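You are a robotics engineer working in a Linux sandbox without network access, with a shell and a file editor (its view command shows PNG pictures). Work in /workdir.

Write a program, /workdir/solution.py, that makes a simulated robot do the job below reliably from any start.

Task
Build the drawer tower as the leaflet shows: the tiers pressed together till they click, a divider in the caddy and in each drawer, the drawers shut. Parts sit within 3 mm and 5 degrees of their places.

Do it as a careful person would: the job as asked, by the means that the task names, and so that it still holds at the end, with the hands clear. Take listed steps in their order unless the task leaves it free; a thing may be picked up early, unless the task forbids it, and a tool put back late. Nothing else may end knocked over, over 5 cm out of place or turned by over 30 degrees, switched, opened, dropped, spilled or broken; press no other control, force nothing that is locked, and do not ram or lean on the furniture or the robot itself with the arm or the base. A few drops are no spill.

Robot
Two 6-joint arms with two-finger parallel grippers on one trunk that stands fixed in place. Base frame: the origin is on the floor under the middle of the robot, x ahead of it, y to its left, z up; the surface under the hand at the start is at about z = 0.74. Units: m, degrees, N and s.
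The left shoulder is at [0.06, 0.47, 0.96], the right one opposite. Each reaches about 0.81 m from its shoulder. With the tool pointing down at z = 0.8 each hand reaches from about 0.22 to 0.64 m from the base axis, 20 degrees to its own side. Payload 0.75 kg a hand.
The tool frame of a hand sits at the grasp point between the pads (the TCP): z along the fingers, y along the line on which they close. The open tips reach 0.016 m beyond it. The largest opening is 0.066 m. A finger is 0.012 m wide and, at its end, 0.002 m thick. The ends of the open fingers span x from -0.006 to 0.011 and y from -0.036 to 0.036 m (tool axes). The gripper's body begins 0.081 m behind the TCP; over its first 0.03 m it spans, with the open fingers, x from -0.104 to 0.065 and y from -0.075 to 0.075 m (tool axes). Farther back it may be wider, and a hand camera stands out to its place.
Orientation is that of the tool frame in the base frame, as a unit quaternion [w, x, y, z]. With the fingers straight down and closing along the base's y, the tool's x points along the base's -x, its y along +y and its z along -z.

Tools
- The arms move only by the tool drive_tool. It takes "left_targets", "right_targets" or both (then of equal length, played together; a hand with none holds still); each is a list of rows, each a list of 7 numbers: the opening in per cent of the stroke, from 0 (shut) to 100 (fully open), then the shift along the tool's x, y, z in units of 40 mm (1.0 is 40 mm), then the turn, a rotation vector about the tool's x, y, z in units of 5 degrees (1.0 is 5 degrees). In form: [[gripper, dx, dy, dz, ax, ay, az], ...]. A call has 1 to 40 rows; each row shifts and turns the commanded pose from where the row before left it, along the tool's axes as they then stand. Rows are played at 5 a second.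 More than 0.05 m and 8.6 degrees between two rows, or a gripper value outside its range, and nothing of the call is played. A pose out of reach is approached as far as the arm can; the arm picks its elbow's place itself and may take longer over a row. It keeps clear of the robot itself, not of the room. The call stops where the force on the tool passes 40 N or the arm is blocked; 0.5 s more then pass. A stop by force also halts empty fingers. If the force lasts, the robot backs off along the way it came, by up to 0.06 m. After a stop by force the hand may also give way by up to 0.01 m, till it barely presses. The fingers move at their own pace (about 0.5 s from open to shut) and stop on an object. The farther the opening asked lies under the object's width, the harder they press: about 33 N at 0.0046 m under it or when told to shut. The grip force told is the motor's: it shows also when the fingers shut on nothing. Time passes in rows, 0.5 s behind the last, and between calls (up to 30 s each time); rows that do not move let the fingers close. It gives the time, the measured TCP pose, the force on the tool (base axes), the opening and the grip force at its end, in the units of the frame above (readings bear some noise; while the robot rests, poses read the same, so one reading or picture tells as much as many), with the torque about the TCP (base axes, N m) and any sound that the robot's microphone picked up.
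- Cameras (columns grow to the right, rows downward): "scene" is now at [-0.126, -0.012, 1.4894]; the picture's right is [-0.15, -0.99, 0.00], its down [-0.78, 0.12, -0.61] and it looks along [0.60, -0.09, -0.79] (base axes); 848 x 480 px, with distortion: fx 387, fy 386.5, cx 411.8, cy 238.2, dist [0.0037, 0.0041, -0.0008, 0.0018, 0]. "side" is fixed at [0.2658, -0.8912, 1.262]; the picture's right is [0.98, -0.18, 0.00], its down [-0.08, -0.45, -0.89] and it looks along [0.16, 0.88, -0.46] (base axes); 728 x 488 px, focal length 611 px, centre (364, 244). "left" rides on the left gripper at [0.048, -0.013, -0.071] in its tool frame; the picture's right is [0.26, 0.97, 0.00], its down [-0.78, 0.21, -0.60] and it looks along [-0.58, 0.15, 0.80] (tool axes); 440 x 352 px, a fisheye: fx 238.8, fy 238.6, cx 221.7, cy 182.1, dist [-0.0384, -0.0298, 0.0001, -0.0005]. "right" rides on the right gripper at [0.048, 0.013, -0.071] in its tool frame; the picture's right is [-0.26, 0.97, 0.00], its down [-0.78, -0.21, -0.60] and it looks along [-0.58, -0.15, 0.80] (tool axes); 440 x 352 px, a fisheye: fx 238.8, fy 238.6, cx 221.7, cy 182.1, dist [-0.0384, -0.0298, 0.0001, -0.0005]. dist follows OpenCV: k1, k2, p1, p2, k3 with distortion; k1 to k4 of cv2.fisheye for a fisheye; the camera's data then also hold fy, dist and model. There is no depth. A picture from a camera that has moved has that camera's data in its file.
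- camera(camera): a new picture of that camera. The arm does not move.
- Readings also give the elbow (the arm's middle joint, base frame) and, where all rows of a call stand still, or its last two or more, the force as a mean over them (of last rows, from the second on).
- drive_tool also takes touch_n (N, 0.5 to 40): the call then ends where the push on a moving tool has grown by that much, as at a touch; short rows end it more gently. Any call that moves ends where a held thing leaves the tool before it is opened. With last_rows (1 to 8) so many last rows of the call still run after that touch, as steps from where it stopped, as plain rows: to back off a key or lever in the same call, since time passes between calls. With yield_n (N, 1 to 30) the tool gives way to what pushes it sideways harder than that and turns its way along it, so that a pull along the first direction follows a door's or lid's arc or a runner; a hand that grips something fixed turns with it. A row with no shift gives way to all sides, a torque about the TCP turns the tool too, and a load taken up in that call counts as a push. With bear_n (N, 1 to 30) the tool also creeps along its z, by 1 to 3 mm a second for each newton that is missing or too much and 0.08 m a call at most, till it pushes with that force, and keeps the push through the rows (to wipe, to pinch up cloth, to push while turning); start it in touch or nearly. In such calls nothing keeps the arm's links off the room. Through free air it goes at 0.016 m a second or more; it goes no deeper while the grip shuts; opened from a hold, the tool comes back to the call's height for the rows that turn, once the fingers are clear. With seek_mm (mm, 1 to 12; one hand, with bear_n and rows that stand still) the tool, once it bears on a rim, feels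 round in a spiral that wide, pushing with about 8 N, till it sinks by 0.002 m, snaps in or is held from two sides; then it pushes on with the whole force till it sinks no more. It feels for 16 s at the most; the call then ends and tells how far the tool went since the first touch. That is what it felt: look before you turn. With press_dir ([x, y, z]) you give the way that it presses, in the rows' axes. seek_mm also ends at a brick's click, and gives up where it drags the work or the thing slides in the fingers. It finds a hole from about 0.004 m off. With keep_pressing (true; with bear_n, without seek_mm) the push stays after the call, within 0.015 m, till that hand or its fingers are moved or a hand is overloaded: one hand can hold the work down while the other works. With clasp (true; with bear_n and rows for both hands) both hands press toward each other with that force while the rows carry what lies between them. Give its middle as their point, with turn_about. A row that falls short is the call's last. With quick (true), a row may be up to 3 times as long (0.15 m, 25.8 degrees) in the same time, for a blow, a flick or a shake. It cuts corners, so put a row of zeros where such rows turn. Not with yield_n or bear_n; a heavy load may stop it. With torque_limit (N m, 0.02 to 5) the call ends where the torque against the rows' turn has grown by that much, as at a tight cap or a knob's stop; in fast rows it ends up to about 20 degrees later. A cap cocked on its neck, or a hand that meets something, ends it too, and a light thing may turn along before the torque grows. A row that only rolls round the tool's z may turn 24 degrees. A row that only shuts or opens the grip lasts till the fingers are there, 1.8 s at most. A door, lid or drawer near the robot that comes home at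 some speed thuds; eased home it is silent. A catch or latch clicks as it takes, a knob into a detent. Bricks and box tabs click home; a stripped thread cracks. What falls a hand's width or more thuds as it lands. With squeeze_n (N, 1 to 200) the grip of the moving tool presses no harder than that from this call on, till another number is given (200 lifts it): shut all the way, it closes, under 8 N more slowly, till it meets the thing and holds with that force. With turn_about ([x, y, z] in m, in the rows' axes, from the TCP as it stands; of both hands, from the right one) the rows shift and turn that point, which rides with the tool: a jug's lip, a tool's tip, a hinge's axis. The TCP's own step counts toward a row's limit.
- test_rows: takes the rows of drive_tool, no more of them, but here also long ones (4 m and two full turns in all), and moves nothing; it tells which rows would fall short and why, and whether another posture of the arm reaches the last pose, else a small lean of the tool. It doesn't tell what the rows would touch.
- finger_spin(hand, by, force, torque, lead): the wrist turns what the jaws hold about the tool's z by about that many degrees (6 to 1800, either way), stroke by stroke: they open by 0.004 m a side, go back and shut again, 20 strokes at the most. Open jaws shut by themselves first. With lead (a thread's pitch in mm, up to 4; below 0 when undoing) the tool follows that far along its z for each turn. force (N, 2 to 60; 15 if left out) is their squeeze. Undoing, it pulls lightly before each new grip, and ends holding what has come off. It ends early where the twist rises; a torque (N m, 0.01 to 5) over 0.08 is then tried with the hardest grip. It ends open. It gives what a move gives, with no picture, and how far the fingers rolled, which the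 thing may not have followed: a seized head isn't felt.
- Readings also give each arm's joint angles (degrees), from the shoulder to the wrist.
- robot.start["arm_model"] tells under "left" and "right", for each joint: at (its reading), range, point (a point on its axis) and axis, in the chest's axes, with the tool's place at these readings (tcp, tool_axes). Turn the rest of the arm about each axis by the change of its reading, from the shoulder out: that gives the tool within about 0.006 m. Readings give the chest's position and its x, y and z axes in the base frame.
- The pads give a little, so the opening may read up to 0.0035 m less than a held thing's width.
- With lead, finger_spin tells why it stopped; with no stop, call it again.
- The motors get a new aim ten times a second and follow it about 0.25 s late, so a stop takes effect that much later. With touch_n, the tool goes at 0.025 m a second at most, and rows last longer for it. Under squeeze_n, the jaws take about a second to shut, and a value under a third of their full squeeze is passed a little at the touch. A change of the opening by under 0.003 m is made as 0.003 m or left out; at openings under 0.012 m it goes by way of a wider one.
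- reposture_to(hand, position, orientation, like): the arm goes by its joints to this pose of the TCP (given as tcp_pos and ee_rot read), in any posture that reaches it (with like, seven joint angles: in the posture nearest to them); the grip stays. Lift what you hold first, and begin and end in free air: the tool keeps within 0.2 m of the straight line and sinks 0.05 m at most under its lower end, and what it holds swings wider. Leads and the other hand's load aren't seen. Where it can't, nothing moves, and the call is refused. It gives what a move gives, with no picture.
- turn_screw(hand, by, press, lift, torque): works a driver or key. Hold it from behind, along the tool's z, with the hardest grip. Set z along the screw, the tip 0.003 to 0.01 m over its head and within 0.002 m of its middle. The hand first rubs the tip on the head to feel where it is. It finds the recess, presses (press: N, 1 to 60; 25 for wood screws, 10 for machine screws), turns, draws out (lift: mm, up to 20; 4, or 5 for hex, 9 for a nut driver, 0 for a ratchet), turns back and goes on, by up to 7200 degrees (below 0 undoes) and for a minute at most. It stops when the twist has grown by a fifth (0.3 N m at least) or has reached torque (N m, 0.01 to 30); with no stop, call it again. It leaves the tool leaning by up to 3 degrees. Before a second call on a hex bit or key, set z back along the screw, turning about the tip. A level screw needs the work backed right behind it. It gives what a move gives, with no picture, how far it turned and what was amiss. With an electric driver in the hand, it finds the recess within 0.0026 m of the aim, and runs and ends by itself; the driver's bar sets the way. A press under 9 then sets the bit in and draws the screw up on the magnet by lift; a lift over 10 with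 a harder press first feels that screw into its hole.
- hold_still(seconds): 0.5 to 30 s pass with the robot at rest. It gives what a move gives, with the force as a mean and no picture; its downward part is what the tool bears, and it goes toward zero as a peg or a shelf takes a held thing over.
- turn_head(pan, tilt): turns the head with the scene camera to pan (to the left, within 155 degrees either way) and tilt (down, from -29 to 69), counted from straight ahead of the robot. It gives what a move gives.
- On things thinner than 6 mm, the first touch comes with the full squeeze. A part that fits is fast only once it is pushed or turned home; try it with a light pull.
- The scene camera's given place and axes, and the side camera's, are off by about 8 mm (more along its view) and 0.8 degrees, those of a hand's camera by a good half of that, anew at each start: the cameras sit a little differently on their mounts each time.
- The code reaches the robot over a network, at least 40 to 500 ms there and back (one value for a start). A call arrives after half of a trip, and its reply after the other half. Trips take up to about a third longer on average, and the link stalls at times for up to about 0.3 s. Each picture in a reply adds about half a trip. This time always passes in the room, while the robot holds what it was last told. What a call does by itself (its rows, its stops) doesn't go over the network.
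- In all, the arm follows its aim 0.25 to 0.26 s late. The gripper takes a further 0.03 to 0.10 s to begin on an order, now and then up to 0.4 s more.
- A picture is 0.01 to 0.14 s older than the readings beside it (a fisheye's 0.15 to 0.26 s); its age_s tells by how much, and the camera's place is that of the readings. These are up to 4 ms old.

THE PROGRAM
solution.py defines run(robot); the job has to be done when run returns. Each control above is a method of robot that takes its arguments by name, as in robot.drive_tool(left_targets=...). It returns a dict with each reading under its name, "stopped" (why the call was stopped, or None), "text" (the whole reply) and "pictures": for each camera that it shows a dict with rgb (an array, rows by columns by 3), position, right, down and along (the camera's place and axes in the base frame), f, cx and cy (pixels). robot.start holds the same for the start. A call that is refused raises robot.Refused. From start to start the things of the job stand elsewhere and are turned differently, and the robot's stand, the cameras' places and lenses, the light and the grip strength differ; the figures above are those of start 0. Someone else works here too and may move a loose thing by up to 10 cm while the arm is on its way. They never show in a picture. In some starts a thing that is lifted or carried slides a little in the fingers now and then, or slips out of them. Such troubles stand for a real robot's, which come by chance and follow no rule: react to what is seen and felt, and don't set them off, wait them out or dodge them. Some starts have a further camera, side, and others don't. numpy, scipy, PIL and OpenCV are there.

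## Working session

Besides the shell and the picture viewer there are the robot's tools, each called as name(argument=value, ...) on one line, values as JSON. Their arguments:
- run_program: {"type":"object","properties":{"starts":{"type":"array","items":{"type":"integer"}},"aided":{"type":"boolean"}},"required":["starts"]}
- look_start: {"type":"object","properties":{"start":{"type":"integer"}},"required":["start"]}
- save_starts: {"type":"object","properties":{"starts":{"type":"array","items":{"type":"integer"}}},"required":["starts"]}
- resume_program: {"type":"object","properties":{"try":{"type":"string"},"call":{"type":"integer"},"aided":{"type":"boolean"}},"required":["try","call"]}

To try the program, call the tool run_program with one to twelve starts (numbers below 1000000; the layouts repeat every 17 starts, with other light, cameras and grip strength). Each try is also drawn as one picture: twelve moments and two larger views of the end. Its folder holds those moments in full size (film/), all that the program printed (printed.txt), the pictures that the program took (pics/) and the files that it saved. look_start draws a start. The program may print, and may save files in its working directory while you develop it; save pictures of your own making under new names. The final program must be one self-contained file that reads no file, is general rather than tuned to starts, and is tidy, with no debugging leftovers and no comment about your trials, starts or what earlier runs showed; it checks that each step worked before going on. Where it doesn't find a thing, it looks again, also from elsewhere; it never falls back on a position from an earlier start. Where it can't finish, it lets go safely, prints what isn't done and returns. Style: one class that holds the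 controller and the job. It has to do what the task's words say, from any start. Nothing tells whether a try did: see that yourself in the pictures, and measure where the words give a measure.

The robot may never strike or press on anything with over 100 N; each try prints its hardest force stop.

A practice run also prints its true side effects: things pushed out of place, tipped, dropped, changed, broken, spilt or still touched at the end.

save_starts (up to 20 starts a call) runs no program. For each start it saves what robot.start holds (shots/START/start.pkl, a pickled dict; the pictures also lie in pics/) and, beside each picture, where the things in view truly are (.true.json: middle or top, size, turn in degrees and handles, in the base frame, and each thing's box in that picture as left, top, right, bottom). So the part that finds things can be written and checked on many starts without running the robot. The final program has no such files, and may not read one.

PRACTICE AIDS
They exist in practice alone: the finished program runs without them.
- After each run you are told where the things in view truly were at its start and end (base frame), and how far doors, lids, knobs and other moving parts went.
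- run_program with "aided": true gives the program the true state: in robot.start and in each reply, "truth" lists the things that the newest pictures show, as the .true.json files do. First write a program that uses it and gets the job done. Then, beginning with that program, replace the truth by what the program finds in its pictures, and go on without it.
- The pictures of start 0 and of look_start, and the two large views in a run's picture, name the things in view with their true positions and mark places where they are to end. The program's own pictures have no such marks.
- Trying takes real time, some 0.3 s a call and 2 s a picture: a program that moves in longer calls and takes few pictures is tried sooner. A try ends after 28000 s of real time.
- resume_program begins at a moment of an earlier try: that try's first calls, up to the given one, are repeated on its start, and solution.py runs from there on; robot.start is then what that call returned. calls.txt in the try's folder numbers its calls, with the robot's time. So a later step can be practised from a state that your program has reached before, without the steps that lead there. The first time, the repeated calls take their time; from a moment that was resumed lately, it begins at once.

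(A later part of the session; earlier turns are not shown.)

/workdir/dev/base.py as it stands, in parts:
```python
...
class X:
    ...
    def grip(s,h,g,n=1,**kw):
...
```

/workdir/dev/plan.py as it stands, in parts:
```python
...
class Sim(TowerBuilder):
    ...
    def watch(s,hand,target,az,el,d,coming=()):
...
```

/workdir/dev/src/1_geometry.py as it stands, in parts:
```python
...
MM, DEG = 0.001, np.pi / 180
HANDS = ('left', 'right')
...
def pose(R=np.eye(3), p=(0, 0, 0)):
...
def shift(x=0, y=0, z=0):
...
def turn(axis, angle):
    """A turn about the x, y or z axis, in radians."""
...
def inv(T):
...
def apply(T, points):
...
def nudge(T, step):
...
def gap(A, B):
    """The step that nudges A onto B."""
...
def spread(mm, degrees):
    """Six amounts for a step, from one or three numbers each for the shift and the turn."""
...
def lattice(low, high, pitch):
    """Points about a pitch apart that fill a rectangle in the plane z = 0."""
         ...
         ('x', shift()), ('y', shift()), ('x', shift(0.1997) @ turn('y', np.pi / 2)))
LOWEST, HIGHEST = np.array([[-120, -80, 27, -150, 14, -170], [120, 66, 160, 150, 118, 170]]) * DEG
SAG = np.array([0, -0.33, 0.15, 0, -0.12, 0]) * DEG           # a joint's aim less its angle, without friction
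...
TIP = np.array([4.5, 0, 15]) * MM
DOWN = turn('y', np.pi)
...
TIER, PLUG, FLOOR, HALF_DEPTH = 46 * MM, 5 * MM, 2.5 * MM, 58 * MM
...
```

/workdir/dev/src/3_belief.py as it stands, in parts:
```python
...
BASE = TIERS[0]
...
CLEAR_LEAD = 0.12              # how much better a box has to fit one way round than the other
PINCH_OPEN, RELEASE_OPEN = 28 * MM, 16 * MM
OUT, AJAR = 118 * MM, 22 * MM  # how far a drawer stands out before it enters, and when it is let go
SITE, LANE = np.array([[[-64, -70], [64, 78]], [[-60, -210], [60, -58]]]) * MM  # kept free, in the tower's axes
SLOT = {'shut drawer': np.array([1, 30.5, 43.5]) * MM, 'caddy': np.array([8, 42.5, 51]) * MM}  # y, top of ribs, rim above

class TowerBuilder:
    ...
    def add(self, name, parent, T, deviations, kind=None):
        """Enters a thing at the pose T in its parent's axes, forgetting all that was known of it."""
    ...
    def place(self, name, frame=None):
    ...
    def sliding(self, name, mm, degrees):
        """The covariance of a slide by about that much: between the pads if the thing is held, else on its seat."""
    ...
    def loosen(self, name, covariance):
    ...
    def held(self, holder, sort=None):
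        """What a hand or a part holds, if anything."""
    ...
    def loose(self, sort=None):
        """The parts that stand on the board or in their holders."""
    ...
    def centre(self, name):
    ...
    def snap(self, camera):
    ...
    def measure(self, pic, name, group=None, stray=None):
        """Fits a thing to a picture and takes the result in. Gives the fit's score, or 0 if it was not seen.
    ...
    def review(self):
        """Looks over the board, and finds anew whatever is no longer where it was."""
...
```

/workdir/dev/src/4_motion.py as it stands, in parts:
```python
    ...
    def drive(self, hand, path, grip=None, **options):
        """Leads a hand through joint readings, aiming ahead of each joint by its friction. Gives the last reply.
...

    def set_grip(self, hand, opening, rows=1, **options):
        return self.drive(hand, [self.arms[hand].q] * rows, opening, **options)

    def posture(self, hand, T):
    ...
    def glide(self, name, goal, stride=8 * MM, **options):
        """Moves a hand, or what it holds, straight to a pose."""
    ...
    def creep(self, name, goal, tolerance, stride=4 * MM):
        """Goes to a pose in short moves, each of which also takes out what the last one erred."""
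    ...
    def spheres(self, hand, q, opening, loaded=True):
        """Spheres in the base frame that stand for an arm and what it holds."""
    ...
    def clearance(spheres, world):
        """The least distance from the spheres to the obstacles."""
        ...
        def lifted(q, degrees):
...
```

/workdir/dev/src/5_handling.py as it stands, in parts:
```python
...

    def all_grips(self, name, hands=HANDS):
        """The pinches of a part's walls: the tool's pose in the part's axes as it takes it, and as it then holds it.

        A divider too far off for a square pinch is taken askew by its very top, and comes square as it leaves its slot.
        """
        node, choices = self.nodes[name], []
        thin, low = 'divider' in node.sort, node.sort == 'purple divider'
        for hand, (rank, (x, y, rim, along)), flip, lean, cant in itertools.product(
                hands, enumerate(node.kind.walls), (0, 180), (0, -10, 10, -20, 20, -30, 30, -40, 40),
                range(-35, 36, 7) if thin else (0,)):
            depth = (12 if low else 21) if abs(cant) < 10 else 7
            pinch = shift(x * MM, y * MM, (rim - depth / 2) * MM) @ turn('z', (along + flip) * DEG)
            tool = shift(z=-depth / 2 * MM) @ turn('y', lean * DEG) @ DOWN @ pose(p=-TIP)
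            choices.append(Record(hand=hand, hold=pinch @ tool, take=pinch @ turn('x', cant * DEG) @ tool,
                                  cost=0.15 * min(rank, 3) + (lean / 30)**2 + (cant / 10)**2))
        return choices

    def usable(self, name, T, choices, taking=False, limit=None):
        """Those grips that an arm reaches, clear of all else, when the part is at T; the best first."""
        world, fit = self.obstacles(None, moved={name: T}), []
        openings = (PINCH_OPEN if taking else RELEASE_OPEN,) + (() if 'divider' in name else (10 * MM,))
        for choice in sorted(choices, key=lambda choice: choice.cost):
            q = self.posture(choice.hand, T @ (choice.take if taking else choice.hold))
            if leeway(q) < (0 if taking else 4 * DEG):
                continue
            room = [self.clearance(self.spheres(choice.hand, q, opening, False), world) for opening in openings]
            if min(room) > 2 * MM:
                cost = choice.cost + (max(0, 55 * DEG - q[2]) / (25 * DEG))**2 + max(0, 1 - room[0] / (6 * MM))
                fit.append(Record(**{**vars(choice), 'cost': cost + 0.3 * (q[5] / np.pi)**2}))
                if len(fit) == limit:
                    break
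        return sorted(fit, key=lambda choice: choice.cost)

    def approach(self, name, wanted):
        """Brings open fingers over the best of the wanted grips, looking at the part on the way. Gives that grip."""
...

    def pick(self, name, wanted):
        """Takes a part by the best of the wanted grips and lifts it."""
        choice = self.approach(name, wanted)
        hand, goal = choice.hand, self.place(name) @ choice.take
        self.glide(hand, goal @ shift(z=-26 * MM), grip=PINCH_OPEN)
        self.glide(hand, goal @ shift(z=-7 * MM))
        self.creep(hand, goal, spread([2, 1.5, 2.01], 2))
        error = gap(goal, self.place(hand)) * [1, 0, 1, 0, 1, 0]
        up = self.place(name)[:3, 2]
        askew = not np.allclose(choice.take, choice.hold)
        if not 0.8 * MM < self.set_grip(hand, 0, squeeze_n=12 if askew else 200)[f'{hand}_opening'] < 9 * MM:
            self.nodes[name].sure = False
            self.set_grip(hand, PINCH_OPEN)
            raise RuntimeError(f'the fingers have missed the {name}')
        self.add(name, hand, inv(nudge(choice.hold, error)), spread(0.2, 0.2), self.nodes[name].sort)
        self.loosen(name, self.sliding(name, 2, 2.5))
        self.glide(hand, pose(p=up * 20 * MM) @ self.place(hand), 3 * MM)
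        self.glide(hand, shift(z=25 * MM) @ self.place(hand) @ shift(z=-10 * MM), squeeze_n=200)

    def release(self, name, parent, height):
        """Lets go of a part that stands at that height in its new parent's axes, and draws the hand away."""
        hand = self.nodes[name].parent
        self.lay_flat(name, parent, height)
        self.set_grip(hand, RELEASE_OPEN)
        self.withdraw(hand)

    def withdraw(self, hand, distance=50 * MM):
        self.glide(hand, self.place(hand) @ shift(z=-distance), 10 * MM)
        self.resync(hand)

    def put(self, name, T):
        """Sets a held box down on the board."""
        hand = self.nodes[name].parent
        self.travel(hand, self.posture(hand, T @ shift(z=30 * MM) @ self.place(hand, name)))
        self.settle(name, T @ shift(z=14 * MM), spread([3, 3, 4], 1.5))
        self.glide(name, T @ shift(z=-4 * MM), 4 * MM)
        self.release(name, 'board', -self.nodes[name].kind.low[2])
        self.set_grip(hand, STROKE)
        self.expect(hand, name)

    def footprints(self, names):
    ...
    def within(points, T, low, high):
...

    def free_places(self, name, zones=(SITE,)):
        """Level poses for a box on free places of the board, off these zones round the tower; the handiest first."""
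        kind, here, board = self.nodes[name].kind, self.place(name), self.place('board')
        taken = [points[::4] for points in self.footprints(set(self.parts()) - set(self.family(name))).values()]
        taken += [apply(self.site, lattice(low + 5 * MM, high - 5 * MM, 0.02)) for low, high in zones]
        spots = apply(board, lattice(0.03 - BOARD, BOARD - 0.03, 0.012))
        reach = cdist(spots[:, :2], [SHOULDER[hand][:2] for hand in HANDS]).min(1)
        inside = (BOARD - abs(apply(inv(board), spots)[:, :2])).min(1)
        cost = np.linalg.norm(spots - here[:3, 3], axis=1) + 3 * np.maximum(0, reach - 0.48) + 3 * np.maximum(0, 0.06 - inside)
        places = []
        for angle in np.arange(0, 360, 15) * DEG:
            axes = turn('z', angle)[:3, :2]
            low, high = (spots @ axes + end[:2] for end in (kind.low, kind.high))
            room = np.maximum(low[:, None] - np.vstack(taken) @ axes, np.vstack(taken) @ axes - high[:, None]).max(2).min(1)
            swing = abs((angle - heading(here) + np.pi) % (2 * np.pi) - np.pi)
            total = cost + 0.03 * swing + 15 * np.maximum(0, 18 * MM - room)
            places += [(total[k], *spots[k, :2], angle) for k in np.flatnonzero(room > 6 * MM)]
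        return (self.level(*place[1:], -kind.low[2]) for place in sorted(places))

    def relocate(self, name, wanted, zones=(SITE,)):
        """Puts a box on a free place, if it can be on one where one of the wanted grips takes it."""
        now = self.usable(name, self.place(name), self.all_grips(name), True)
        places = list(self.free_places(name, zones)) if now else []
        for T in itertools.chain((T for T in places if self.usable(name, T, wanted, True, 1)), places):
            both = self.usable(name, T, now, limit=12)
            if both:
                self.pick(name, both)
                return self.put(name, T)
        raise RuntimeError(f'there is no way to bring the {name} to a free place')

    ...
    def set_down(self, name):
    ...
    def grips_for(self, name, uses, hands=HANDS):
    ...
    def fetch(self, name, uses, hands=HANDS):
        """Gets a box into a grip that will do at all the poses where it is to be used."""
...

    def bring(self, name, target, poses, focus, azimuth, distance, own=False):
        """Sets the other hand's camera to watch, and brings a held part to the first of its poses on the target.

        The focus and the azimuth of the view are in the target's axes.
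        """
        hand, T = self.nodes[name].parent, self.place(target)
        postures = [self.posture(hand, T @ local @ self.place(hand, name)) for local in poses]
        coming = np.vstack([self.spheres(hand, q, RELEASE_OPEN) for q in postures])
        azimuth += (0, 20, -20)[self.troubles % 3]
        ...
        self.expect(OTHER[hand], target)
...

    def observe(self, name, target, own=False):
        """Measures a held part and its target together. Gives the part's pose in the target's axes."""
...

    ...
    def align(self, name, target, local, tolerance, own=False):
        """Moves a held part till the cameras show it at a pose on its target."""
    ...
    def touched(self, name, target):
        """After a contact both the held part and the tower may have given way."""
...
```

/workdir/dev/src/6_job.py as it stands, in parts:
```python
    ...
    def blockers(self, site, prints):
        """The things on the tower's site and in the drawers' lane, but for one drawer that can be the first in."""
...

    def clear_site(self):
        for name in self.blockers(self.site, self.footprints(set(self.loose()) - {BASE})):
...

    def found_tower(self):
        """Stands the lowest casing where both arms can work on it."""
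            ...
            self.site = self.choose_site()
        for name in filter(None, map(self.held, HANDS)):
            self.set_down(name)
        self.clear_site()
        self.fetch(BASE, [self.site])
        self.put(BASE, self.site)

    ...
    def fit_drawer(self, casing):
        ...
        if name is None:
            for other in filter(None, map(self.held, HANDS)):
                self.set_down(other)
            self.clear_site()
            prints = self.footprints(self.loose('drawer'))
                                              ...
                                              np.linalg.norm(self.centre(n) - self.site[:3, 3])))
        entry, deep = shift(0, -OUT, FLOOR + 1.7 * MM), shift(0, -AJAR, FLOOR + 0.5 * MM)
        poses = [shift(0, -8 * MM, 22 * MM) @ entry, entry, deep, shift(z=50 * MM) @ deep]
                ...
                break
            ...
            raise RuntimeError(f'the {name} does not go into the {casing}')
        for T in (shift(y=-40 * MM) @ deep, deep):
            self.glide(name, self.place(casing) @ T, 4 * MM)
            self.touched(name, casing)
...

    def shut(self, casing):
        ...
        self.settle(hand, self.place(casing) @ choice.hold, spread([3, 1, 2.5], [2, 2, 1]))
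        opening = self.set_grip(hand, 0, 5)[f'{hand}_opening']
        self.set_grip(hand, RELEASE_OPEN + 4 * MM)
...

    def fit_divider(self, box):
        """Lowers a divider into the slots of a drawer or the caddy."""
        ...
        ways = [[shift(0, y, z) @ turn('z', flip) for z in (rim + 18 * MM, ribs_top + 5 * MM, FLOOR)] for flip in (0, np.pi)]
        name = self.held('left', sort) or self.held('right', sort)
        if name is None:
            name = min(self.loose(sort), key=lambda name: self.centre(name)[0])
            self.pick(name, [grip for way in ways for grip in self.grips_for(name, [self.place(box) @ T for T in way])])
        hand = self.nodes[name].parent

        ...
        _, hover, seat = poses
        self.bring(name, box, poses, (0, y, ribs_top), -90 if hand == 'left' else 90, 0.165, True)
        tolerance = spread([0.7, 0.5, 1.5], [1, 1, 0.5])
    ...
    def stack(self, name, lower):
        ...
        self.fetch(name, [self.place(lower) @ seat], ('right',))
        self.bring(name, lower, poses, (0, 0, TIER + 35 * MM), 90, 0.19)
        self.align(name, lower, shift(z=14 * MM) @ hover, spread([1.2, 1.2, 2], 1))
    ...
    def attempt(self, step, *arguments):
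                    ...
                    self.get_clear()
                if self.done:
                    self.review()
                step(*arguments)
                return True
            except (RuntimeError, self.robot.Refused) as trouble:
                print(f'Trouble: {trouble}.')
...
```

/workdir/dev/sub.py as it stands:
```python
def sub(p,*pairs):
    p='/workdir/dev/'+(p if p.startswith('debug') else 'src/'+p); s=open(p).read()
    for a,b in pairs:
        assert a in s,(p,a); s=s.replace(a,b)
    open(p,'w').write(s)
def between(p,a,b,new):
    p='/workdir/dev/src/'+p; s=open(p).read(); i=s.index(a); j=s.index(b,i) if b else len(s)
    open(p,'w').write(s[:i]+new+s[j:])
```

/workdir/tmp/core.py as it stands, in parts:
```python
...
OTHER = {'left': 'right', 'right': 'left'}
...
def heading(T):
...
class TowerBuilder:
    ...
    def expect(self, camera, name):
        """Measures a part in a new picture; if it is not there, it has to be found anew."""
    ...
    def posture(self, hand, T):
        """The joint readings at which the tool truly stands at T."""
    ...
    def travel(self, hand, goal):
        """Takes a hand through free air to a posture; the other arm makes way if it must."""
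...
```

```bash
cd /workdir && cat dev/src/2_vision.py
```

```text
# ---------------------------------------------------------------- vision

TAPS = np.arange(-10, 10.1, 0.5)
BLUR = 1.1
HUE = np.float32([[0.06, 0], [0.06, -2], [0.06, 2]])  # mostly blue against green, in which the dividers stand out
RANDOM = np.random.default_rng(0)


def prepare(data):
    """A picture with its lens, and a mask of where the robot's own black parts fill it."""
    rgb = np.asarray(data['rgb'], np.float32)
    smooth = cv2.GaussianBlur(rgb, (0, 0), 1.0)
    bright = smooth.max(2)
    level = np.percentile(bright, 70)
    dark = (bright < 0.42 * level) & (bright - smooth.min(2) < 0.12 * level)
    blind = cv2.dilate(cv2.morphologyEx(dark.astype(np.uint8), cv2.MORPH_OPEN, np.ones((7, 7))), np.ones((7, 7)))
    blind[:4] = blind[-4:] = blind[:, :4] = blind[:, -4:] = 1
    axes = Rotation.from_matrix(np.array([data['right'], data['down'], data['along']]).T).as_matrix()
    return Record(rgb=rgb, smooth=smooth, level=level, blind=blind, read=pose(axes, data['position']),
                  focal=np.array([data['f'], data.get('fy', data['f'])]), centre=np.array([data['cx'], data['cy']]),
                  dist=np.asarray(data.get('dist', np.zeros(5)), float), fisheye=data.get('model') == 'fisheye')


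def project(pic, points):
    """The pixels of points given in the camera's axes."""
    x, y, z = np.moveaxis(points, -1, 0)
    k = pic.dist
    if pic.fisheye:
        r = np.hypot(x, y) + 1e-12
        t = np.minimum(np.arctan2(r, z), 1.3)
        scale = t * (1 + t**2 * (k[0] + t**2 * (k[1] + t**2 * (k[2] + t**2 * k[3])))) / r
        u, v = x * scale, y * scale
    else:
        x, y = x / np.maximum(z, 1e-3), y / np.maximum(z, 1e-3)
        r2 = np.minimum(x * x + y * y, 3)
        scale = 1 + r2 * (k[0] + r2 * (k[1] + r2 * k[4]))
        u = x * scale + 2 * k[2] * x * y + k[3] * (r2 + 2 * x * x)
        v = y * scale + k[2] * (r2 + 2 * y * y) + 2 * k[3] * x * y
    return np.stack([u, v], -1) * pic.focal + pic.centre


def sample(image, uv):
    return cv2.remap(image, uv.astype(np.float32), None, cv2.INTER_LINEAR, borderMode=cv2.BORDER_REPLICATE)


def in_sight(pic, uv):
    x, y = np.moveaxis(np.rint(uv).astype(int), -1, 0)
    return pic.blind[y.clip(0, len(pic.blind) - 1), x.clip(0, pic.blind.shape[1] - 1)] == 0


def visible_edges(pic, bodies, k):
    """The edge points of body k that the camera can see, of a plate only the outline.

    Bodies are (shape, pose in the camera's axes).
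    """
    shape, T = bodies[k]
    facing = np.einsum('nsi,ni->ns', shape.sides, unit(inv(T)[:3, 3] - shape.points))
    points = apply(T, shape.points)
    shown = np.where(shape.concave, facing.min(1) > 0.05, facing.max(1) > 0.02) & (points[:, 2] > 0.01)
    keep = np.flatnonzero(shown & (facing.min(1) <= 0.02) if shape.plate else shown)
    for other, place in bodies:
        back = inv(place)
        keep = keep[~hides(other, back[:3, 3], apply(back, points[keep]))]
    points = points[keep]
    uv = project(pic, points)
    slope = np.stack([project(pic, points + d) - uv for d in np.eye(3) * 1e-5], -1) / 1e-5
    tangent = np.einsum('nij,nj->ni', slope, shape.along[keep] @ T[:3, :3].T) * shape.step
    return points, uv, slope, tangent, shape.concave[keep], shape.edge[keep] + 10000 * k, np.full(len(keep), k)


def trace(pic, bodies, count, reach):
    """Searches across the edges of the first count bodies, up to reach pixels to either side.

    Each edge point is matched together with its nearest parallel neighbours, so that a thin rim counts as one
    feature. The other bodies only hide edges. Gives None if next to nothing is in sight.
    """
    points, uv, slope, tangent, concave, edge, body = map(
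        np.concatenate, zip(*(visible_edges(pic, bodies, k) for k in range(len(bodies)))))
    length, tangent = np.linalg.norm(tangent, axis=1), unit(tangent)
    normal = tangent @ [[0, 1], [-1, 0]]
    own = np.flatnonzero((body < count) & in_sight(pic, uv))
    if len(own) < 8:
        return None
    cos, sin = tangent[own] @ tangent.T, normal[own] @ tangent.T
    sideways, across = (axis[own] @ uv.T - (axis[own] * uv[own]).sum(1)[:, None] for axis in (tangent, normal))
    across -= sideways * sin / np.where(abs(cos) > 0.9, cos, 1)
    near = (abs(cos) > 0.9) & (abs(sideways) < 0.6 * length) & (abs(across) < 6) & (edge[own, None] != edge)
    crowded = (near & (body >= count) & (abs(across) < 3.5)).any(1)
    near &= body < count
    steps = np.c_[np.where(near & (across < -0.3), across, -99).max(1), np.zeros(len(own)),
                  np.where(near & (across > 0.3), across, 99).min(1)]
    there = abs(steps) < 50
    uv, normal, length = uv[own], normal[own], np.minimum(length[own], 8)
    weight = length / 6 / there.sum(1) * np.where(concave[own], 0.4, 1) * np.where(crowded, 0.25, 1)

    low, high = (steps * there).min(1)[:, None], (steps * there).max(1)[:, None]
    window = np.clip(np.minimum(TAPS - low, high - TAPS) / 2 + 2.5, 0, 1)
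    basis = erf((TAPS[:, None] - steps[:, None]) / (BLUR * 2**0.5)) / 2 * there[:, None]
    for trend in (np.ones_like(window), TAPS - (low + high) / 2):
        share = np.einsum('nki,nk->ni', basis, trend * window) / (trend**2 * window).sum(1)[:, None]
        basis -= trend[..., None] * share[:, None]
    weighted = (basis * window[..., None]).transpose(0, 2, 1)
    filters = np.linalg.solve(np.linalg.cholesky(weighted @ basis + 0.03 * np.eye(3)), weighted).astype(np.float32)

    line = uv[:, None] + np.arange(-reach - 10, reach + 10.1, 0.5)[:, None] * normal[:, None]
    aside = (tangent[own] * length[:, None] / 3)[:, None]
    profile = sum(sample(pic.rgb, line + k * aside) for k in (-1, 0, 1)) / 3
    profile = profile @ HUE if bodies[0][0].plate else profile
    slid = np.lib.stride_tricks.sliding_window_view(profile, len(TAPS), axis=1)
    energy = ((slid @ filters.transpose(0, 2, 1)[:, None])**2).sum((2, 3)) * in_sight(pic, line[:, 20:-20])
    around = cv2.dilate(energy, np.ones((1, 17)))
    score = energy / (around + (0.15 * pic.level)**2) * np.sqrt(energy / (around + 1e-6))
    a, b, c = energy[:, :-2], energy[:, 1:-1], energy[:, 2:]
    heights = score[:, 1:-1] * ((b > a) & (b >= c) & (a > 0) & (c > 0))
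    best = np.argsort(-heights, axis=1)[:, :4]
    a, b, c, heights = (np.take_along_axis(v, best, 1) for v in (a, b, c, heights))
    peaks = (best + 1) / 2 - reach + 0.25 * np.clip((a - c) / np.minimum(a - 2 * b + c, -1e-9), -1, 1)

    root = bodies[0][1]
    pull = np.einsum('ni,nij->nj', normal, slope[own]) @ root[:3, :3]
    return Record(uv=uv, normal=normal, edge=edge[own], weight=weight, score=score, peaks=peaks, heights=heights,
                  reach=reach, jacobian=np.c_[pull, np.cross(apply(inv(root), points[own]), pull)])


def match(found, steps, width):
    """For trial steps of the traced body: where each edge point is drawn to, and how strongly."""
    pull = found.heights * np.exp(-0.5 * ((found.peaks - (steps @ found.jacobian.T)[..., None]) / width)**2)
    total = pull.sum(-1) + 1e-12
    return (pull * found.peaks).sum(-1) / total, found.weight * total / (total + 0.3)


def search(found, mean, covariance, widths, crowd):
    """The step that lays the traced edges best on the picture's, with its worth under the prior."""
    J, prior = found.jacobian, np.linalg.inv(covariance)
    metric = (J.T * found.weight) @ J / found.weight.sum()

    def ranked(steps, score):
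        k = np.rint((steps @ J.T + found.reach) * 2).astype(int) + 1
        value = np.pad(score, ((0, 0), (1, 1)))[np.arange(len(J)), k.clip(0, score.shape[1] + 1)] @ found.weight
        worth = value - 0.5 * (((steps - mean) @ prior) * (steps - mean)).sum(1)
        order = np.argsort(-worth)[:crowd // 15]
        return steps[order], worth[order[0]], value[order[0]]

    def drawn(steps, width):
        target, weight = match(found, steps, width)
        stiffness = (J.T * weight[:, None]) @ J / width**2 + prior
        return np.linalg.solve(stiffness, ((weight * target) @ J / width**2 + prior @ mean)[..., None])[..., 0]

    def scattered(size, width):
        return RANDOM.normal(size=(size, 6)) @ np.linalg.cholesky(np.linalg.inv(6 * metric / width**2 + prior)).T

    steps = np.r_[np.zeros((1, 6)), scattered(2 * crowd, found.reach * 0.8)]
    for width in widths:
        bell = -0.5 * (np.arange(-5 * width, 5 * width + 1)[None] / 2 / width)**2
        score = np.exp(grey_dilation(np.log(found.score + 1e-6), structure=bell))
        steps = ranked(steps, score)[0]
        steps = ranked(np.r_[steps, np.repeat(steps, 15, 0) + scattered(15 * len(steps), width)], score)[0]
        steps = np.r_[steps, drawn(drawn(steps, width), width)]
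    for width in (1.2, 1, 0.8, 0.7):
        steps = drawn(steps, width)
    steps, worth, value = ranked(steps, found.score)
    return steps[0], worth / (found.weight.sum() + 2), value / (found.weight.sum() + 2)


def locate(pic, group, others, guesses, covariance):
    """Fits a rigid group of parts, each (kind, pose in the first one's axes), from one or more guessed poses.

    Gives the best pose in the camera's axes, its score from 0 to 1, and what the edges alone tell about it.
    """
    def traced(T, reach, fine):
        close = fine and np.linalg.norm(T[:3, 3]) < 0.3
        bodies = [(kind.fine if close else kind.coarse, place)
                  for kind, place in [(kind, T @ local) for kind, local in group] + others]
        return trace(pic, bodies, len(group), reach)

    def improved(fits, reach, widths, crowd, keep):
        better = []
        for fit in fits:
            found = traced(fit.T, reach, crowd > 300)
            if found:
                step, worth, score = search(found, gap(fit.T, fit.guess), covariance, widths, crowd)
                better.append(Record(T=nudge(fit.T, step), guess=fit.guess, worth=worth, score=score))
        return sorted(better, key=lambda fit: -fit.worth)[:keep]

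    first = traced(guesses[0], 2, False)
    doubt = np.sqrt(((first.jacobian @ covariance) * first.jacobian).sum(1).mean()) if first else 10
    fits = [Record(T=T, guess=T) for T in guesses]
    if doubt > 9:
        draws = RANDOM.multivariate_normal(np.zeros(6), covariance, int(min(doubt**2 / 16, 40)))
        fits += [Record(T=nudge(T, step), guess=T) for T in guesses for step in draws]
    if doubt > 2.5 or len(fits) > 1:
        fits = improved(fits, int(np.clip(3 * doubt, 8, 22)), (4, 2, 1), 150, 4)
    fits = improved(fits, 10, (3, 2, 1), 600, 1)
    found = fits and traced(fits[0].T, 3, True)
    if not found:
        return None
    fit = fits[0]
    step, _, score = search(found, gap(fit.T, fit.guess), covariance, (), 15)
    target, weight = match(found, step, 0.9)
    _, edge = np.unique(found.edge, return_inverse=True)
    model_error = 0.25 * MM * np.linalg.norm(found.jacobian[:, :3], axis=1)
    weight = weight / (0.5**2 + (0.35**2 + model_error**2) * np.bincount(edge, weight)[edge] / 2)
    J = found.jacobian.T * weight
    return Record(T=nudge(fit.T, step), score=score, size=found.weight.sum(), found=found, step=step,
                  information=J @ found.jacobian, evidence=J @ (target - found.jacobian @ step))


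def locate_fingertips(pic, mount, opening):
    """How far the fingertips lie, in the tool's axes, from where the camera's given mount puts them."""
    runs = (((30, 0, 0), (0, 0, 0), 10), ((0, 0, 0), (0, 1, 0), 6), ((0, 1, 1), (30, 1, 1), 12))
    points, along = [], []
    for side, (a, b, n) in itertools.product((-1, 1), runs):
        a, b = ((finger_edge(*end) + [0, opening / 2, 0]) * [1, side, 1] for end in (a, b))
        points += [a + (b - a) * (i + 0.5) / n for i in range(n)]
        along += [(b - a) * side] * n
    points, view = np.array(points), inv(mount)
    outward = unit(project(pic, apply(view, points + 0.01 * np.array(along))) - project(pic, apply(view, points)))
    outward = outward @ [[0, -1], [1, 0]]
    light = np.clip(pic.smooth.max(2) / pic.level, 0.2, 0.75)
    best = np.zeros(3)
    for scatter, width in ((6, 5), (2, 3), (1, 2), (0.4, 1.5), (0.15, 1.5)):
        trials = best + RANDOM.normal(size=(2000, 3)) * scatter * MM
        uv = project(pic, apply(view, points + trials[:, None]))
        contrast = (sample(light, uv + width * outward) - sample(light, uv - width * outward)).mean(1)
        best = trials[contrast.argmax()]
    return best, contrast.max()


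CELL = 3 * MM
GROUND = np.stack(np.meshgrid(np.arange(0.12, 0.85, CELL), np.arange(-0.66, 0.66, CELL), indexing='ij'), -1)


def over(board, margin):
    """Tells which cells of the ground lie over the board, that far inside its border."""
    return (abs((GROUND - board[:2, 3]) @ board[:2, :2]) < BOARD - margin).all(-1)


def colour_map(pic, camera, height, board):
    """The picture laid on a level plane, as colours against the grey of the board; NaN where it shows nothing."""
    points = apply(inv(camera), np.dstack([GROUND, np.full(GROUND.shape[:2], height)]))
    uv = project(pic, points)
    shown = (unit(points)[..., 2] > 0.5) & ((uv > 0) & (uv < pic.blind.shape[::-1])).all(-1)
    seen = np.log(sample(pic.smooth, uv) + 6)
    seen -= np.median(seen[shown & in_sight(pic, uv) & over(board, np.array([0.12, 0.06]))], 0)
    seen[~shown] = np.nan
    return np.dstack([seen.mean(2), seen[..., 0] - seen[..., 1], seen[..., 2] - seen[..., 1]])


def coloured(colours, ranges):
    low, high = np.array(ranges).T
    return ((colours > low) & (colours < high)).all(-1).astype(np.float32)


def blobs(mask, radius, count):
    """The places where a mask has patches of about that radius, the clearest first."""
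    inner, outer = (cv2.GaussianBlur(mask, (0, 0), k * radius / CELL) for k in (0.55, 1.2))
    reach = np.minimum(*(np.linalg.norm(GROUND - SHOULDER[hand][:2], axis=-1) for hand in HANDS))
    strength, places = (inner - outer) * (reach < 0.8), []
    while len(places) < count and strength.max() > 0.06:
        places.append(GROUND[np.unravel_index(strength.argmax(), strength.shape)])
        strength[np.linalg.norm(GROUND - places[-1], axis=-1) < 1.6 * radius] = 0
    return places


def find_board(pic, camera):
    """The board's pose: the rectangle of its size that has grey inside its border and wood outside."""
    colours = colour_map(pic, camera, BOARD_TOP, shift(0.43) @ turn('z', -np.pi / 2))
    grey = coloured(colours, ((-0.4, 0.2), (-0.08, 0.08), (-0.08, 0.08)))
    wood = coloured(colours, ((-0.6, 0.6), (0.14, 0.4), (-0.55, -0.2)))
    offsets = np.stack(np.meshgrid(*[np.arange(-136, 137) * CELL] * 2, indexing='ij'), -1)
    best = (-np.inf, None)
    for angle in np.arange(-120, -59, 1.5) * DEG:
        outside = (abs(offsets @ turn('z', angle)[:2, :2]) - BOARD).max(-1)
        kernel = ((outside < 0) & (outside > -0.03)) * 1.0 - ((outside > 0) & (outside < 0.015))
        fit = cv2.filter2D(grey - wood, -1, kernel, borderType=cv2.BORDER_CONSTANT)
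        if fit.max() > best[0]:
            best = fit.max(), shift(*GROUND[np.unravel_index(fit.argmax(), fit.shape)], BOARD_TOP) @ turn('z', angle)
    return best[1]


def strips(mask):
    """The middles and headings of a mask's long patches, the largest first."""
    count, labels = cv2.connectedComponents(mask.astype(np.uint8))
    found = []
    for patch in sorted((GROUND[labels == k] for k in range(1, count)), key=len, reverse=True):
        if len(patch) > 25:
            along = np.linalg.eigh(np.cov(patch.T))[1][:, 1]
            found.append((patch.mean(0), np.arctan2(along[1], along[0])))
    return found
```

```bash
cd /workdir && cat > tmp/ed1.py <<'EOF'
import sys; sys.path.insert(0,'/workdir/dev')
from sub import *
sub('1_geometry.py',('[[-120, -80, 27, -150','[[-120, -80, 36, -150'))
sub('3_belief.py',
 ('PINCH_OPEN, RELEASE_OPEN = 28 * MM, 16 * MM','PINCH_OPEN, ASKEW_OPEN, RELEASE_OPEN = 28 * MM, 20 * MM, 16 * MM'),
 ('OUT, AJAR = 118 * MM','OUT, AJAR = 128 * MM'),
 ('[[-60, -210], [60, -58]]]) * MM  # kept free, in the tower\'s axes\n',
  '[[-60, -214], [60, -58]]]) * MM  # kept free, in the tower\'s axes\nWAY_OUT = np.array([[-50, -125], [160, 125]]) * MM  # kept free where a divider is drawn out of its holder lengthwise\n'))
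sub('4_motion.py',('''    def set_grip(self, hand, opening, rows=1, **options):
        return self.drive(hand, [self.arms[hand].q] * rows, opening, **options)
''','''    def set_grip(self, hand, opening, rows=1, squeeze=200):
        """Moves the jaws alone. Gives the opening that they reach."""
        self.drive(hand, [self.arms[hand].q] * rows, opening, squeeze_n=squeeze)
        return self.arms[hand].opening
'''))
between('5_handling.py','    def all_grips','    def usable','''    def all_grips(self, name, hands=HANDS):
        """The pinches of a part's walls: the tool's pose in the part's axes as it takes it, and as it then holds it.

        A divider too far off for a square pinch is taken askew by its very top, and comes square as it leaves its slot.
        """
        node, choices = self.nodes[name], []
        for rank, (x, y, rim, along) in enumerate(node.kind.walls):
            cants = range(-35, 36, 7) if 'divider' in name and rank == 0 else (0,)
            for hand, flip, lean, cant in itertools.product(hands, (0, 180), (0, -10, 10, -20, 20, -30, 30, -40, 40), cants):
                depth = 7 if abs(cant) > 10 else 12 if node.sort == 'purple divider' else 21
                pinch = shift(x * MM, y * MM, (rim - depth / 2) * MM) @ turn('z', (along + flip) * DEG)
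                tool = shift(z=-depth / 2 * MM) @ turn('y', lean * DEG) @ DOWN @ pose(p=-TIP)
                choices.append(Record(hand=hand, hold=pinch @ tool, take=pinch @ turn('x', cant * DEG) @ tool,
                                      askew=cant != 0, opening=ASKEW_OPEN if cant else PINCH_OPEN,
                                      cost=0.15 * min(rank, 3) + (lean / 30)**2 + (cant != 0) + (cant / 25)**2))
        return choices

''')
sub('5_handling.py',
 ('''        openings = (PINCH_OPEN if taking else RELEASE_OPEN,) + (() if 'divider' in name else (10 * MM,))
''',''),
 ('''            room = [self.clearance(self.spheres(choice.hand, q, opening, False), world) for opening in openings]
''','''            openings = (choice.opening if taking else RELEASE_OPEN,) + (() if 'divider' in name else (10 * MM,))
            room = [self.clearance(self.spheres(choice.hand, q, opening, False), world) for opening in openings]
'''))
between('5_handling.py','    def pick','    def release','''    def pick(self, name, wanted):
        """Takes a part by the best of the wanted grips and lifts it."""
        choice = self.approach(name, wanted)
        hand, goal = choice.hand, self.place(name) @ choice.take
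        self.glide(hand, goal @ shift(z=-26 * MM), grip=choice.opening)
        self.glide(hand, goal @ shift(z=-7 * MM))
        self.creep(hand, goal, spread([2, 1.5, 2.01], 2))
        hold = nudge(choice.hold, gap(goal, self.place(hand)) * [1, 0, 1, 0, 1, 0])
        up = self.place(name)[:3, 2]
        if not 0.8 * MM < self.set_grip(hand, 0, squeeze=5 if choice.askew else 200) < (14 if choice.askew else 9) * MM:
            self.nodes[name].sure = False
            self.set_grip(hand, choice.opening)
            raise RuntimeError(f'the fingers have missed the {name}')
        if choice.askew:
            hold = self.draw_out(name, hand) @ hold
        self.add(name, hand, inv(hold), spread(0.2, 0.2), self.nodes[name].sort)
        self.loosen(name, self.sliding(name, *((7, 5) if choice.askew else (2, 2.5))))
        self.glide(hand, pose(p=up * 20 * MM) @ self.place(hand), 3 * MM)
        self.glide(hand, shift(z=25 * MM) @ self.place(hand) @ shift(z=-10 * MM))
        if choice.askew:
            self.measure(self.snap(hand), name)

    def way_out(self, name):
        """The pose of a divider in its holder, turned so that x points away from the board's middle."""
        local = self.place(name, 'board')
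        return self.place(name) @ turn('z', np.pi * (local[0, 0] * local[0, 3] < 0))

    def draw_out(self, name, hand):
        """Draws a divider that is pinched askew lengthwise out of its slot, in which it would jam if lifted.

        Gives how far the fingers will have slid along it.
        """
        start, way = self.place(hand), self.way_out(name)[:3, 0]
        self.loosen(name, np.diag(spread([30, 0, 0], 0)**2))
        self.nodes[name].sure = False
        for length in (82, 94, 106, 118):
            self.glide(hand, pose(p=way * length * MM) @ start, 3 * MM)
            if self.arms[hand].opening < 3.5 * MM:
                if self.set_grip(hand, 0) > 0.8 * MM:
                    return shift(np.sign(way @ self.place(name)[:3, 0]) * (length - 70) * MM)
                break
        raise RuntimeError(f'the {name} does not come out of its holder')

''')
sub('5_handling.py',
 ('''    def free_places(self, name, zones=(SITE,)):
        """Level poses for a box on free places of the board, off these zones round the tower; the handiest first."""
''','''    def free_places(self, name, zones=()):
        """Level poses for a box on free places of the board, off the tower's site and these zones; the handiest first."""
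'''),
 ('''        taken += [apply(self.site, lattice(low + 5 * MM, high - 5 * MM, 0.02)) for low, high in zones]
''','''        taken += [apply(T, lattice(low + 5 * MM, high - 5 * MM, 0.02)) for T, (low, high) in [(self.site, SITE), *zones]]
'''),
 ('def relocate(self, name, wanted, zones=(SITE,)):','def relocate(self, name, wanted, zones=()):'),
 ('''    def bring(self, name, target, poses, focus, azimuth, distance, own=False):''','''    def bring(self, name, target, poses, focus, azimuth, distance, own=False):'''))
between('6_job.py','    def clear_site','    def found_tower','''    def clear(self, names, *zones):
        """Moves boxes off the site and these zones, each to where the hand that needs it later can take it."""
        for name in names:
            hand, use = ('left', shift(0, -OUT, FLOOR)) if 'drawer' in name else ('right', shift(z=2 * TIER))
            self.relocate(name, self.grips_for(name, [self.site @ use], (hand,)), zones)

    def clear_site(self):
        for name in filter(None, map(self.held, HANDS)):
            self.set_down(name)
        self.clear(self.blockers(self.site, self.footprints(set(self.loose()) - {BASE})), (self.site, LANE))

''')
sub('6_job.py',('''        for name in filter(None, map(self.held, HANDS)):
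            self.set_down(name)
        self.clear_site()
        self.fetch(BASE''','''        self.clear_site()
        self.fetch(BASE'''),
 ('''            for other in filter(None, map(self.held, HANDS)):
                self.set_down(other)
            self.clear_site()''','''            self.clear_site()'''),
 ("opening = self.set_grip(hand, 0, 5)[f'{hand}_opening']","opening = self.set_grip(hand, 0, 5)"))
between('6_job.py','        entry, deep = shift(0, -OUT','        for T in (shift(y=-40','''        entry, deep = shift(0, -OUT, FLOOR + 5 * MM), shift(0, -AJAR, FLOOR + 0.5 * MM)
        poses = [shift(0, -6 * MM, 20 * MM) @ entry, entry, deep, shift(z=50 * MM) @ deep]
        self.fetch(name, [self.place(casing) @ T for T in (entry, deep)], ('left',))
        tolerance = spread([0.7, 2, 1.1], [0.7, 0.8, 0.5])
        self.bring(name, casing, poses, (0, -0.07, 0.025), -90, 0.165)
        for x, z in ((0, 0), (0, 2), (1.2, 0), (-1.2, 0)):
            start = shift(x * MM, 0, z * MM) @ entry
            self.align(name, casing, shift(0, -4 * MM, 4 * MM) @ start, spread([1, 2, 1.5], 1))
            self.align(name, casing, start, tolerance)
            self.creep(name, self.place(casing) @ shift(y=14 * MM) @ start, tolerance, 5 * MM)
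            self.glide(name, self.place(casing) @ shift(x * MM, 32 * MM, -6.5 * MM) @ entry, 3 * MM)
            self.touched(name, casing)
            if self.observe(name, casing)[1, 3] > 25 * MM - OUT:
                break
            self.glide(name, self.place(casing) @ shift(0, -6 * MM, 6 * MM) @ entry, 5 * MM)
            self.touched(name, casing)
            self.observe(name, casing)
        else:
            raise RuntimeError(f'the {name} does not go into the {casing}')
''')
sub('6_job.py',('''        name = self.held('left', sort) or self.held('right', sort)
        if name is None:
            name = min(self.loose(sort), key=lambda name: self.centre(name)[0])
            self.pick(name, [grip for way in ways for grip in self.grips_for(name, [self.place(box) @ T for T in way])])
''','''        name = self.held('left', sort) or self.held('right', sort)
        if name is None:
            name = min(self.loose(sort), key=lambda name: self.centre(name)[0])
            self.take_divider(name, [[self.place(box) @ T for T in way] for way in ways])
'''),
('''    def fit_divider(self, box):''','''    def take_divider(self, name, ways):
        """Takes a divider so that it can go one of these ways, having made room if it needs drawing out lengthwise."""
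        wanted = [grip for way in ways for grip in self.grips_for(name, way)]
        options = self.usable(name, self.place(name), wanted, True, 40)
        if options and not options[0].askew:
            return self.pick(name, [grip for grip in wanted if not grip.askew])
        zone = self.way_out(name)
        prints = self.footprints(box for box in self.loose() if box != BASE and 'divider' not in box)
        self.clear([box for box, points in prints.items() if self.within(points, zone, *WAY_OUT)], (zone, WAY_OUT))
        self.pick(name, wanted)

    def fit_divider(self, box):'''),
('''                if self.done:
                    self.review()
''','''                if self.done:
                    self.review()
                if self.done > 1:
                    self.site = self.place(BASE)
'''))
EOF
python tmp/ed1.py && sed -i "s/    def set_grip(s,hand,o,\*a,\*\*k):.*/    def set_grip(s,hand,o,*a,**k):return max(super().set_grip(hand,o,*a,**k),.002)/" dev/plan.py && dev/build.sh dbg && cd tmp/p && (timeout 560 python ../../dev/plan.py 11 2 12 1 > a.txt 2>&1 & timeout 560 python ../../dev/plan.py 4 0 15 3 > b.txt 2>&1; wait; cat a.txt b.txt | cut -c1-600)
```

```text
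11 tea:r0 whi:r10 SITE 0.41 -0.02 180; dra:l0 [-45,40,21] pur:l20 [15,40,21] pin:r0 [0,50,21] dra:l0 [-45,40,22] dra:l0 pur:l20c20 [15,40,21] tea:r0 [0,50,21] dra:l0 [-45,40,21] pur:l20c33 [15,40,21] cad:r0 [-15,40,21] yel:r20 [0,40,26] done 13 troubles 0 18s
2 dra:r20 whi:r0 SITE 0.38 -0.01 170; dra:r20 dra:l0 [-45,40,21] pur:l10 [-0,40,25] pin:r0 [-0,50,22] dra:l0 [-45,40,21] pur:l10c14 [-0,40,25] tea:r0 [0,50,21] dra:l0 [-45,40,21] pur:l20c26 [15,40,21] cad:r0 [0,40,19] yel:r20 [-0,40,26] done 13 troubles 0 27s
12 dra:l20 whi:l20 SITE 0.42 -0.00 180; dra:r0 dra:l10 [-30,40,21] pur:l10 [-0,40,25] pin:r0 [0,50,21] dra:l0 [-45,40,22] dra:l10 pur:l20c13 [15,40,21] tea:r0 [0,50,22] dra:l0 [-45,40,21] pur:l20c26 [15,40,21] cad:r10 [0,40,19] yel:r30 [-45,40,22] done 13 troubles 0 22s
1 tea:r0 whi:r0 SITE 0.38 0.00 180; dra:l0 [-45,40,21] pur:l10 [-0,40,25] pin:r0 [0,50,21] dra:l0 [-45,40,22] pur:l20 [15,40,21] tea:r0 [0,50,21] dra:l0 dra:l0 [-45,40,22] pur:l10c21 [-0,40,25] cad:r0 [0,40,19] yel:r20 [-15,40,22] done 13 troubles 0 19s
4 tea:r10 whi:l20 SITE 0.42 -0.00 180; dra:l0 [-45,40,22] pur:l10 [0,40,26] pin:r0 [-0,50,22] dra:l0 [-45,40,22] pur:l20 [15,40,22] tea:r0 [-0,50,22] dra:l0 [-45,40,22] pur:l20c13 [15,40,22] cad:r10 [0,40,19] yel:r30 [-45,40,22] done 13 troubles 0 17s
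0 whi:r0 SITE 0.35 0.00 170; dra:l0 [-45,40,21] pur:l0 [-0,40,25] pin:r0 [0,50,21] dra:l0 [-45,40,21] pur:l10 [-0,40,25] tea:r0 [0,50,22] dra:l0 [-45,40,21] pur:l10c14 [-0,40,25] cad:r0 [0,40,19] yel:r20 [-15,40,22] done 13 troubles 0 20s
15 tea:r0 whi:l10 SITE 0.38 -0.02 180; dra:l0 [0,40,26] pur:l10 [0,40,26] pin:r0 [0,50,21] dra:l0 [-45,40,22] pur:l20 [-0,40,26] tea:r0 [0,50,21] dra:l0 [-45,40,22] pur:l20c13 [15,40,21] cad:r0 [0,40,19] yel:r10 [-0,40,25] done 13 troubles 0 19s
3 tea:r0 whi:l10 SITE 0.36 -0.00 180; dra:l0 [-45,40,21] pur:l0 [-0,40,25] pin:r0 [-0,50,22] dra:l0 [-45,40,21] pur:l10 [-0,40,25] tea:r0 [0,50,22] dra:l0 [-0,40,25] pur:l10 [-0,40,25] cad:r0 [-15,40,22] yel:r20 [-15,40,22] done 13 troubles 0 20s
```

```bash
cd /workdir && cat > tmp/ed2.py <<'EOF'
import sys; sys.path.insert(0,'/workdir/dev')
from sub import *
between('5_handling.py','    def bring','    def observe','''    def spectate(self, name, target, poses, view):
        """Sets the other hand's camera to watch a held part, out of its way to these poses on the target.

        The view is (focus, azimuth, elevation, distance) in the target's axes.
        """
        hand, T = self.nodes[name].parent, self.place(target)
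        postures = [self.posture(hand, T @ local @ self.place(hand, name)) for local in poses]
        coming = np.vstack([self.spheres(hand, q, RELEASE_OPEN) for q in postures])
        focus, azimuth, elevation, distance = view
        azimuth += (0, 20, -20)[self.troubles % 3]
        self.watch(OTHER[hand], apply(T, focus), heading(T) + azimuth * DEG, elevation * DEG, distance, coming)

    def bring(self, name, target, poses, view, own=False):
        """Brings a held part to the first of its poses on the target, with the other hand's camera watching."""
        hand = self.nodes[name].parent
        self.spectate(name, target, poses, view)
        self.expect(OTHER[hand], target)
        self.travel(hand, self.posture(hand, self.place(target) @ poses[0] @ self.place(hand, name)))
        self.loosen(name, self.sliding(name, 1, 1))
        self.observe(name, target, own)

''')
sub('6_job.py',
('''        poses = [shift(0, -6 * MM, 20 * MM) @ entry, entry, deep, shift(z=50 * MM) @ deep]
''',''),
('''        self.bring(name, casing, poses, (0, -0.07, 0.025), -90, 0.165)
''','''        poses = [shift(0, -6 * MM, 20 * MM) @ entry, entry, shift(y=32 * MM) @ entry]
        self.bring(name, casing, poses, ((0, -0.06, 0.025), -90, 55, 0.165))
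'''),
('''        for T in (shift(y=-40 * MM) @ deep, deep):
''','''        self.spectate(name, casing, [poses[-1], deep, shift(z=50 * MM) @ deep], ((0, -0.02, 0.025), -90, 45, 0.2))
        for T in (shift(y=-40 * MM) @ deep, deep):
'''),
("self.bring(name, box, poses, (0, y, ribs_top), -90 if hand == 'left' else 90, 0.165, True)",
 "self.bring(name, box, poses, ((0, y, ribs_top), -90 if hand == 'left' else 90, 50, 0.165), True)"),
("self.bring(name, lower, poses, (0, 0, TIER + 35 * MM), 90, 0.19)","self.bring(name, lower, poses, ((0, 0, TIER + 35 * MM), 90, 50, 0.19))"))
EOF
python tmp/ed2.py && dev/build.sh dbg && cd tmp/p && (timeout 560 python ../../dev/plan.py 11 2 12 1 > a.txt 2>&1 & timeout 560 python ../../dev/plan.py 4 0 15 3 > b.txt 2>&1; wait; cat a.txt b.txt | cut -c1-600)
```

```text
11 tea:r0 whi:r10 SITE 0.41 -0.02 180; dra:l0 [-0,55,16] [-0,45,20] pur:l20 [15,40,21] pin:r0 [0,50,21] dra:l0 [-0,55,16] [0,45,20] dra:l0 pur:l20c20 [15,40,21] tea:r0 [0,50,21] dra:l0 [-0,45,16] [0,45,20] pur:l20c33 [15,40,21] cad:r0 [-15,40,21] yel:r20 [0,40,26] done 13 troubles 0 15s
2 dra:r20 whi:r0 SITE 0.38 -0.01 170; dra:r20 dra:l0 [-0,55,16] [-0,45,20] pur:l10 [0,40,26] pin:r0 [0,50,21] dra:l0 [-0,55,16] [0,45,20] pur:l10c14 [-0,40,25] tea:r0 [0,50,21] dra:l0 [-0,55,16] [0,45,20] pur:l20c26 [15,40,21] cad:r0 [0,40,19] yel:r20 [0,40,25] done 13 troubles 0 24s
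12 dra:l20 whi:l20 SITE 0.42 -0.00 180; dra:r0 dra:l10 [-0,55,16] [-0,45,20] pur:l10 [-0,40,25] pin:r0 [0,50,21] dra:l0 [-0,45,16] [-0,45,20] dra:l10 pur:l20c13 [15,40,21] tea:r0 [0,50,22] dra:l0 [-0,45,16] [0,45,20] pur:l20c26 [15,40,21] cad:r10 [0,40,19] yel:r30 [-45,40,22] done 13 troubles 0 19s
1 tea:r0 whi:r0 SITE 0.38 0.00 180; dra:l0 [-0,55,16] [-0,45,20] pur:l10 [-0,40,25] pin:r0 [0,50,21] dra:l0 [-0,55,16] [-0,45,20] pur:l20 [15,40,21] tea:r0 [0,50,21] dra:l0 dra:l0 [-0,45,16] [0,45,20] pur:l10c21 [-0,40,25] cad:r0 [0,40,19] yel:r20 [-15,40,22] done 13 troubles 0 14s
4 tea:r10 whi:l20 SITE 0.42 -0.00 180; dra:l0 [0,45,17] [0,45,20] pur:l10 [0,40,26] pin:r0 [-0,50,22] dra:l0 [-0,45,17] [-0,45,20] pur:l20 [15,40,22] tea:r0 [-0,50,22] dra:l0 [-0,45,17] [0,45,20] pur:l20c13 [15,40,22] cad:r10 [0,40,19] yel:r30 [-45,40,22] done 13 troubles 0 13s
0 whi:r0 SITE 0.35 0.00 170; dra:l0 [-0,55,16] [-0,45,20] pur:l0 [-0,40,25] pin:r0 [0,50,21] dra:l0 [-0,55,16] [0,45,20] pur:l10 [-0,40,25] tea:r0 [0,50,22] dra:l0 [-0,55,16] [0,45,20] pur:l10c14 [-0,40,25] cad:r0 [0,40,19] yel:r20 [-15,40,22] done 13 troubles 0 16s
15 tea:r0 whi:l10 SITE 0.38 -0.02 180; dra:l0 [0,55,17] [0,45,20] pur:l10 [0,40,26] pin:r0 [0,50,21] dra:l0 [-0,55,17] [0,45,20] pur:l20 [-0,40,26] tea:r0 [0,50,21] dra:l0 [-0,55,17] [0,45,20] pur:l20c13 [15,40,21] cad:r0 [0,40,19] yel:r10 [-0,40,25] done 13 troubles 0 15s
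3 tea:r0 whi:l10 SITE 0.36 -0.00 180; dra:l0 [-0,55,16] [-0,45,20] pur:l0 [-0,40,25] pin:r0 [-0,50,22] dra:l0 [0,55,17] [-0,45,20] pur:l10 [-0,40,25] tea:r0 [0,50,22] dra:l0 [-0,55,16] [0,45,20] pur:l10 [-0,40,25] cad:r0 [-15,40,22] yel:r20 [-15,40,22] done 13 troubles 0 16s
```

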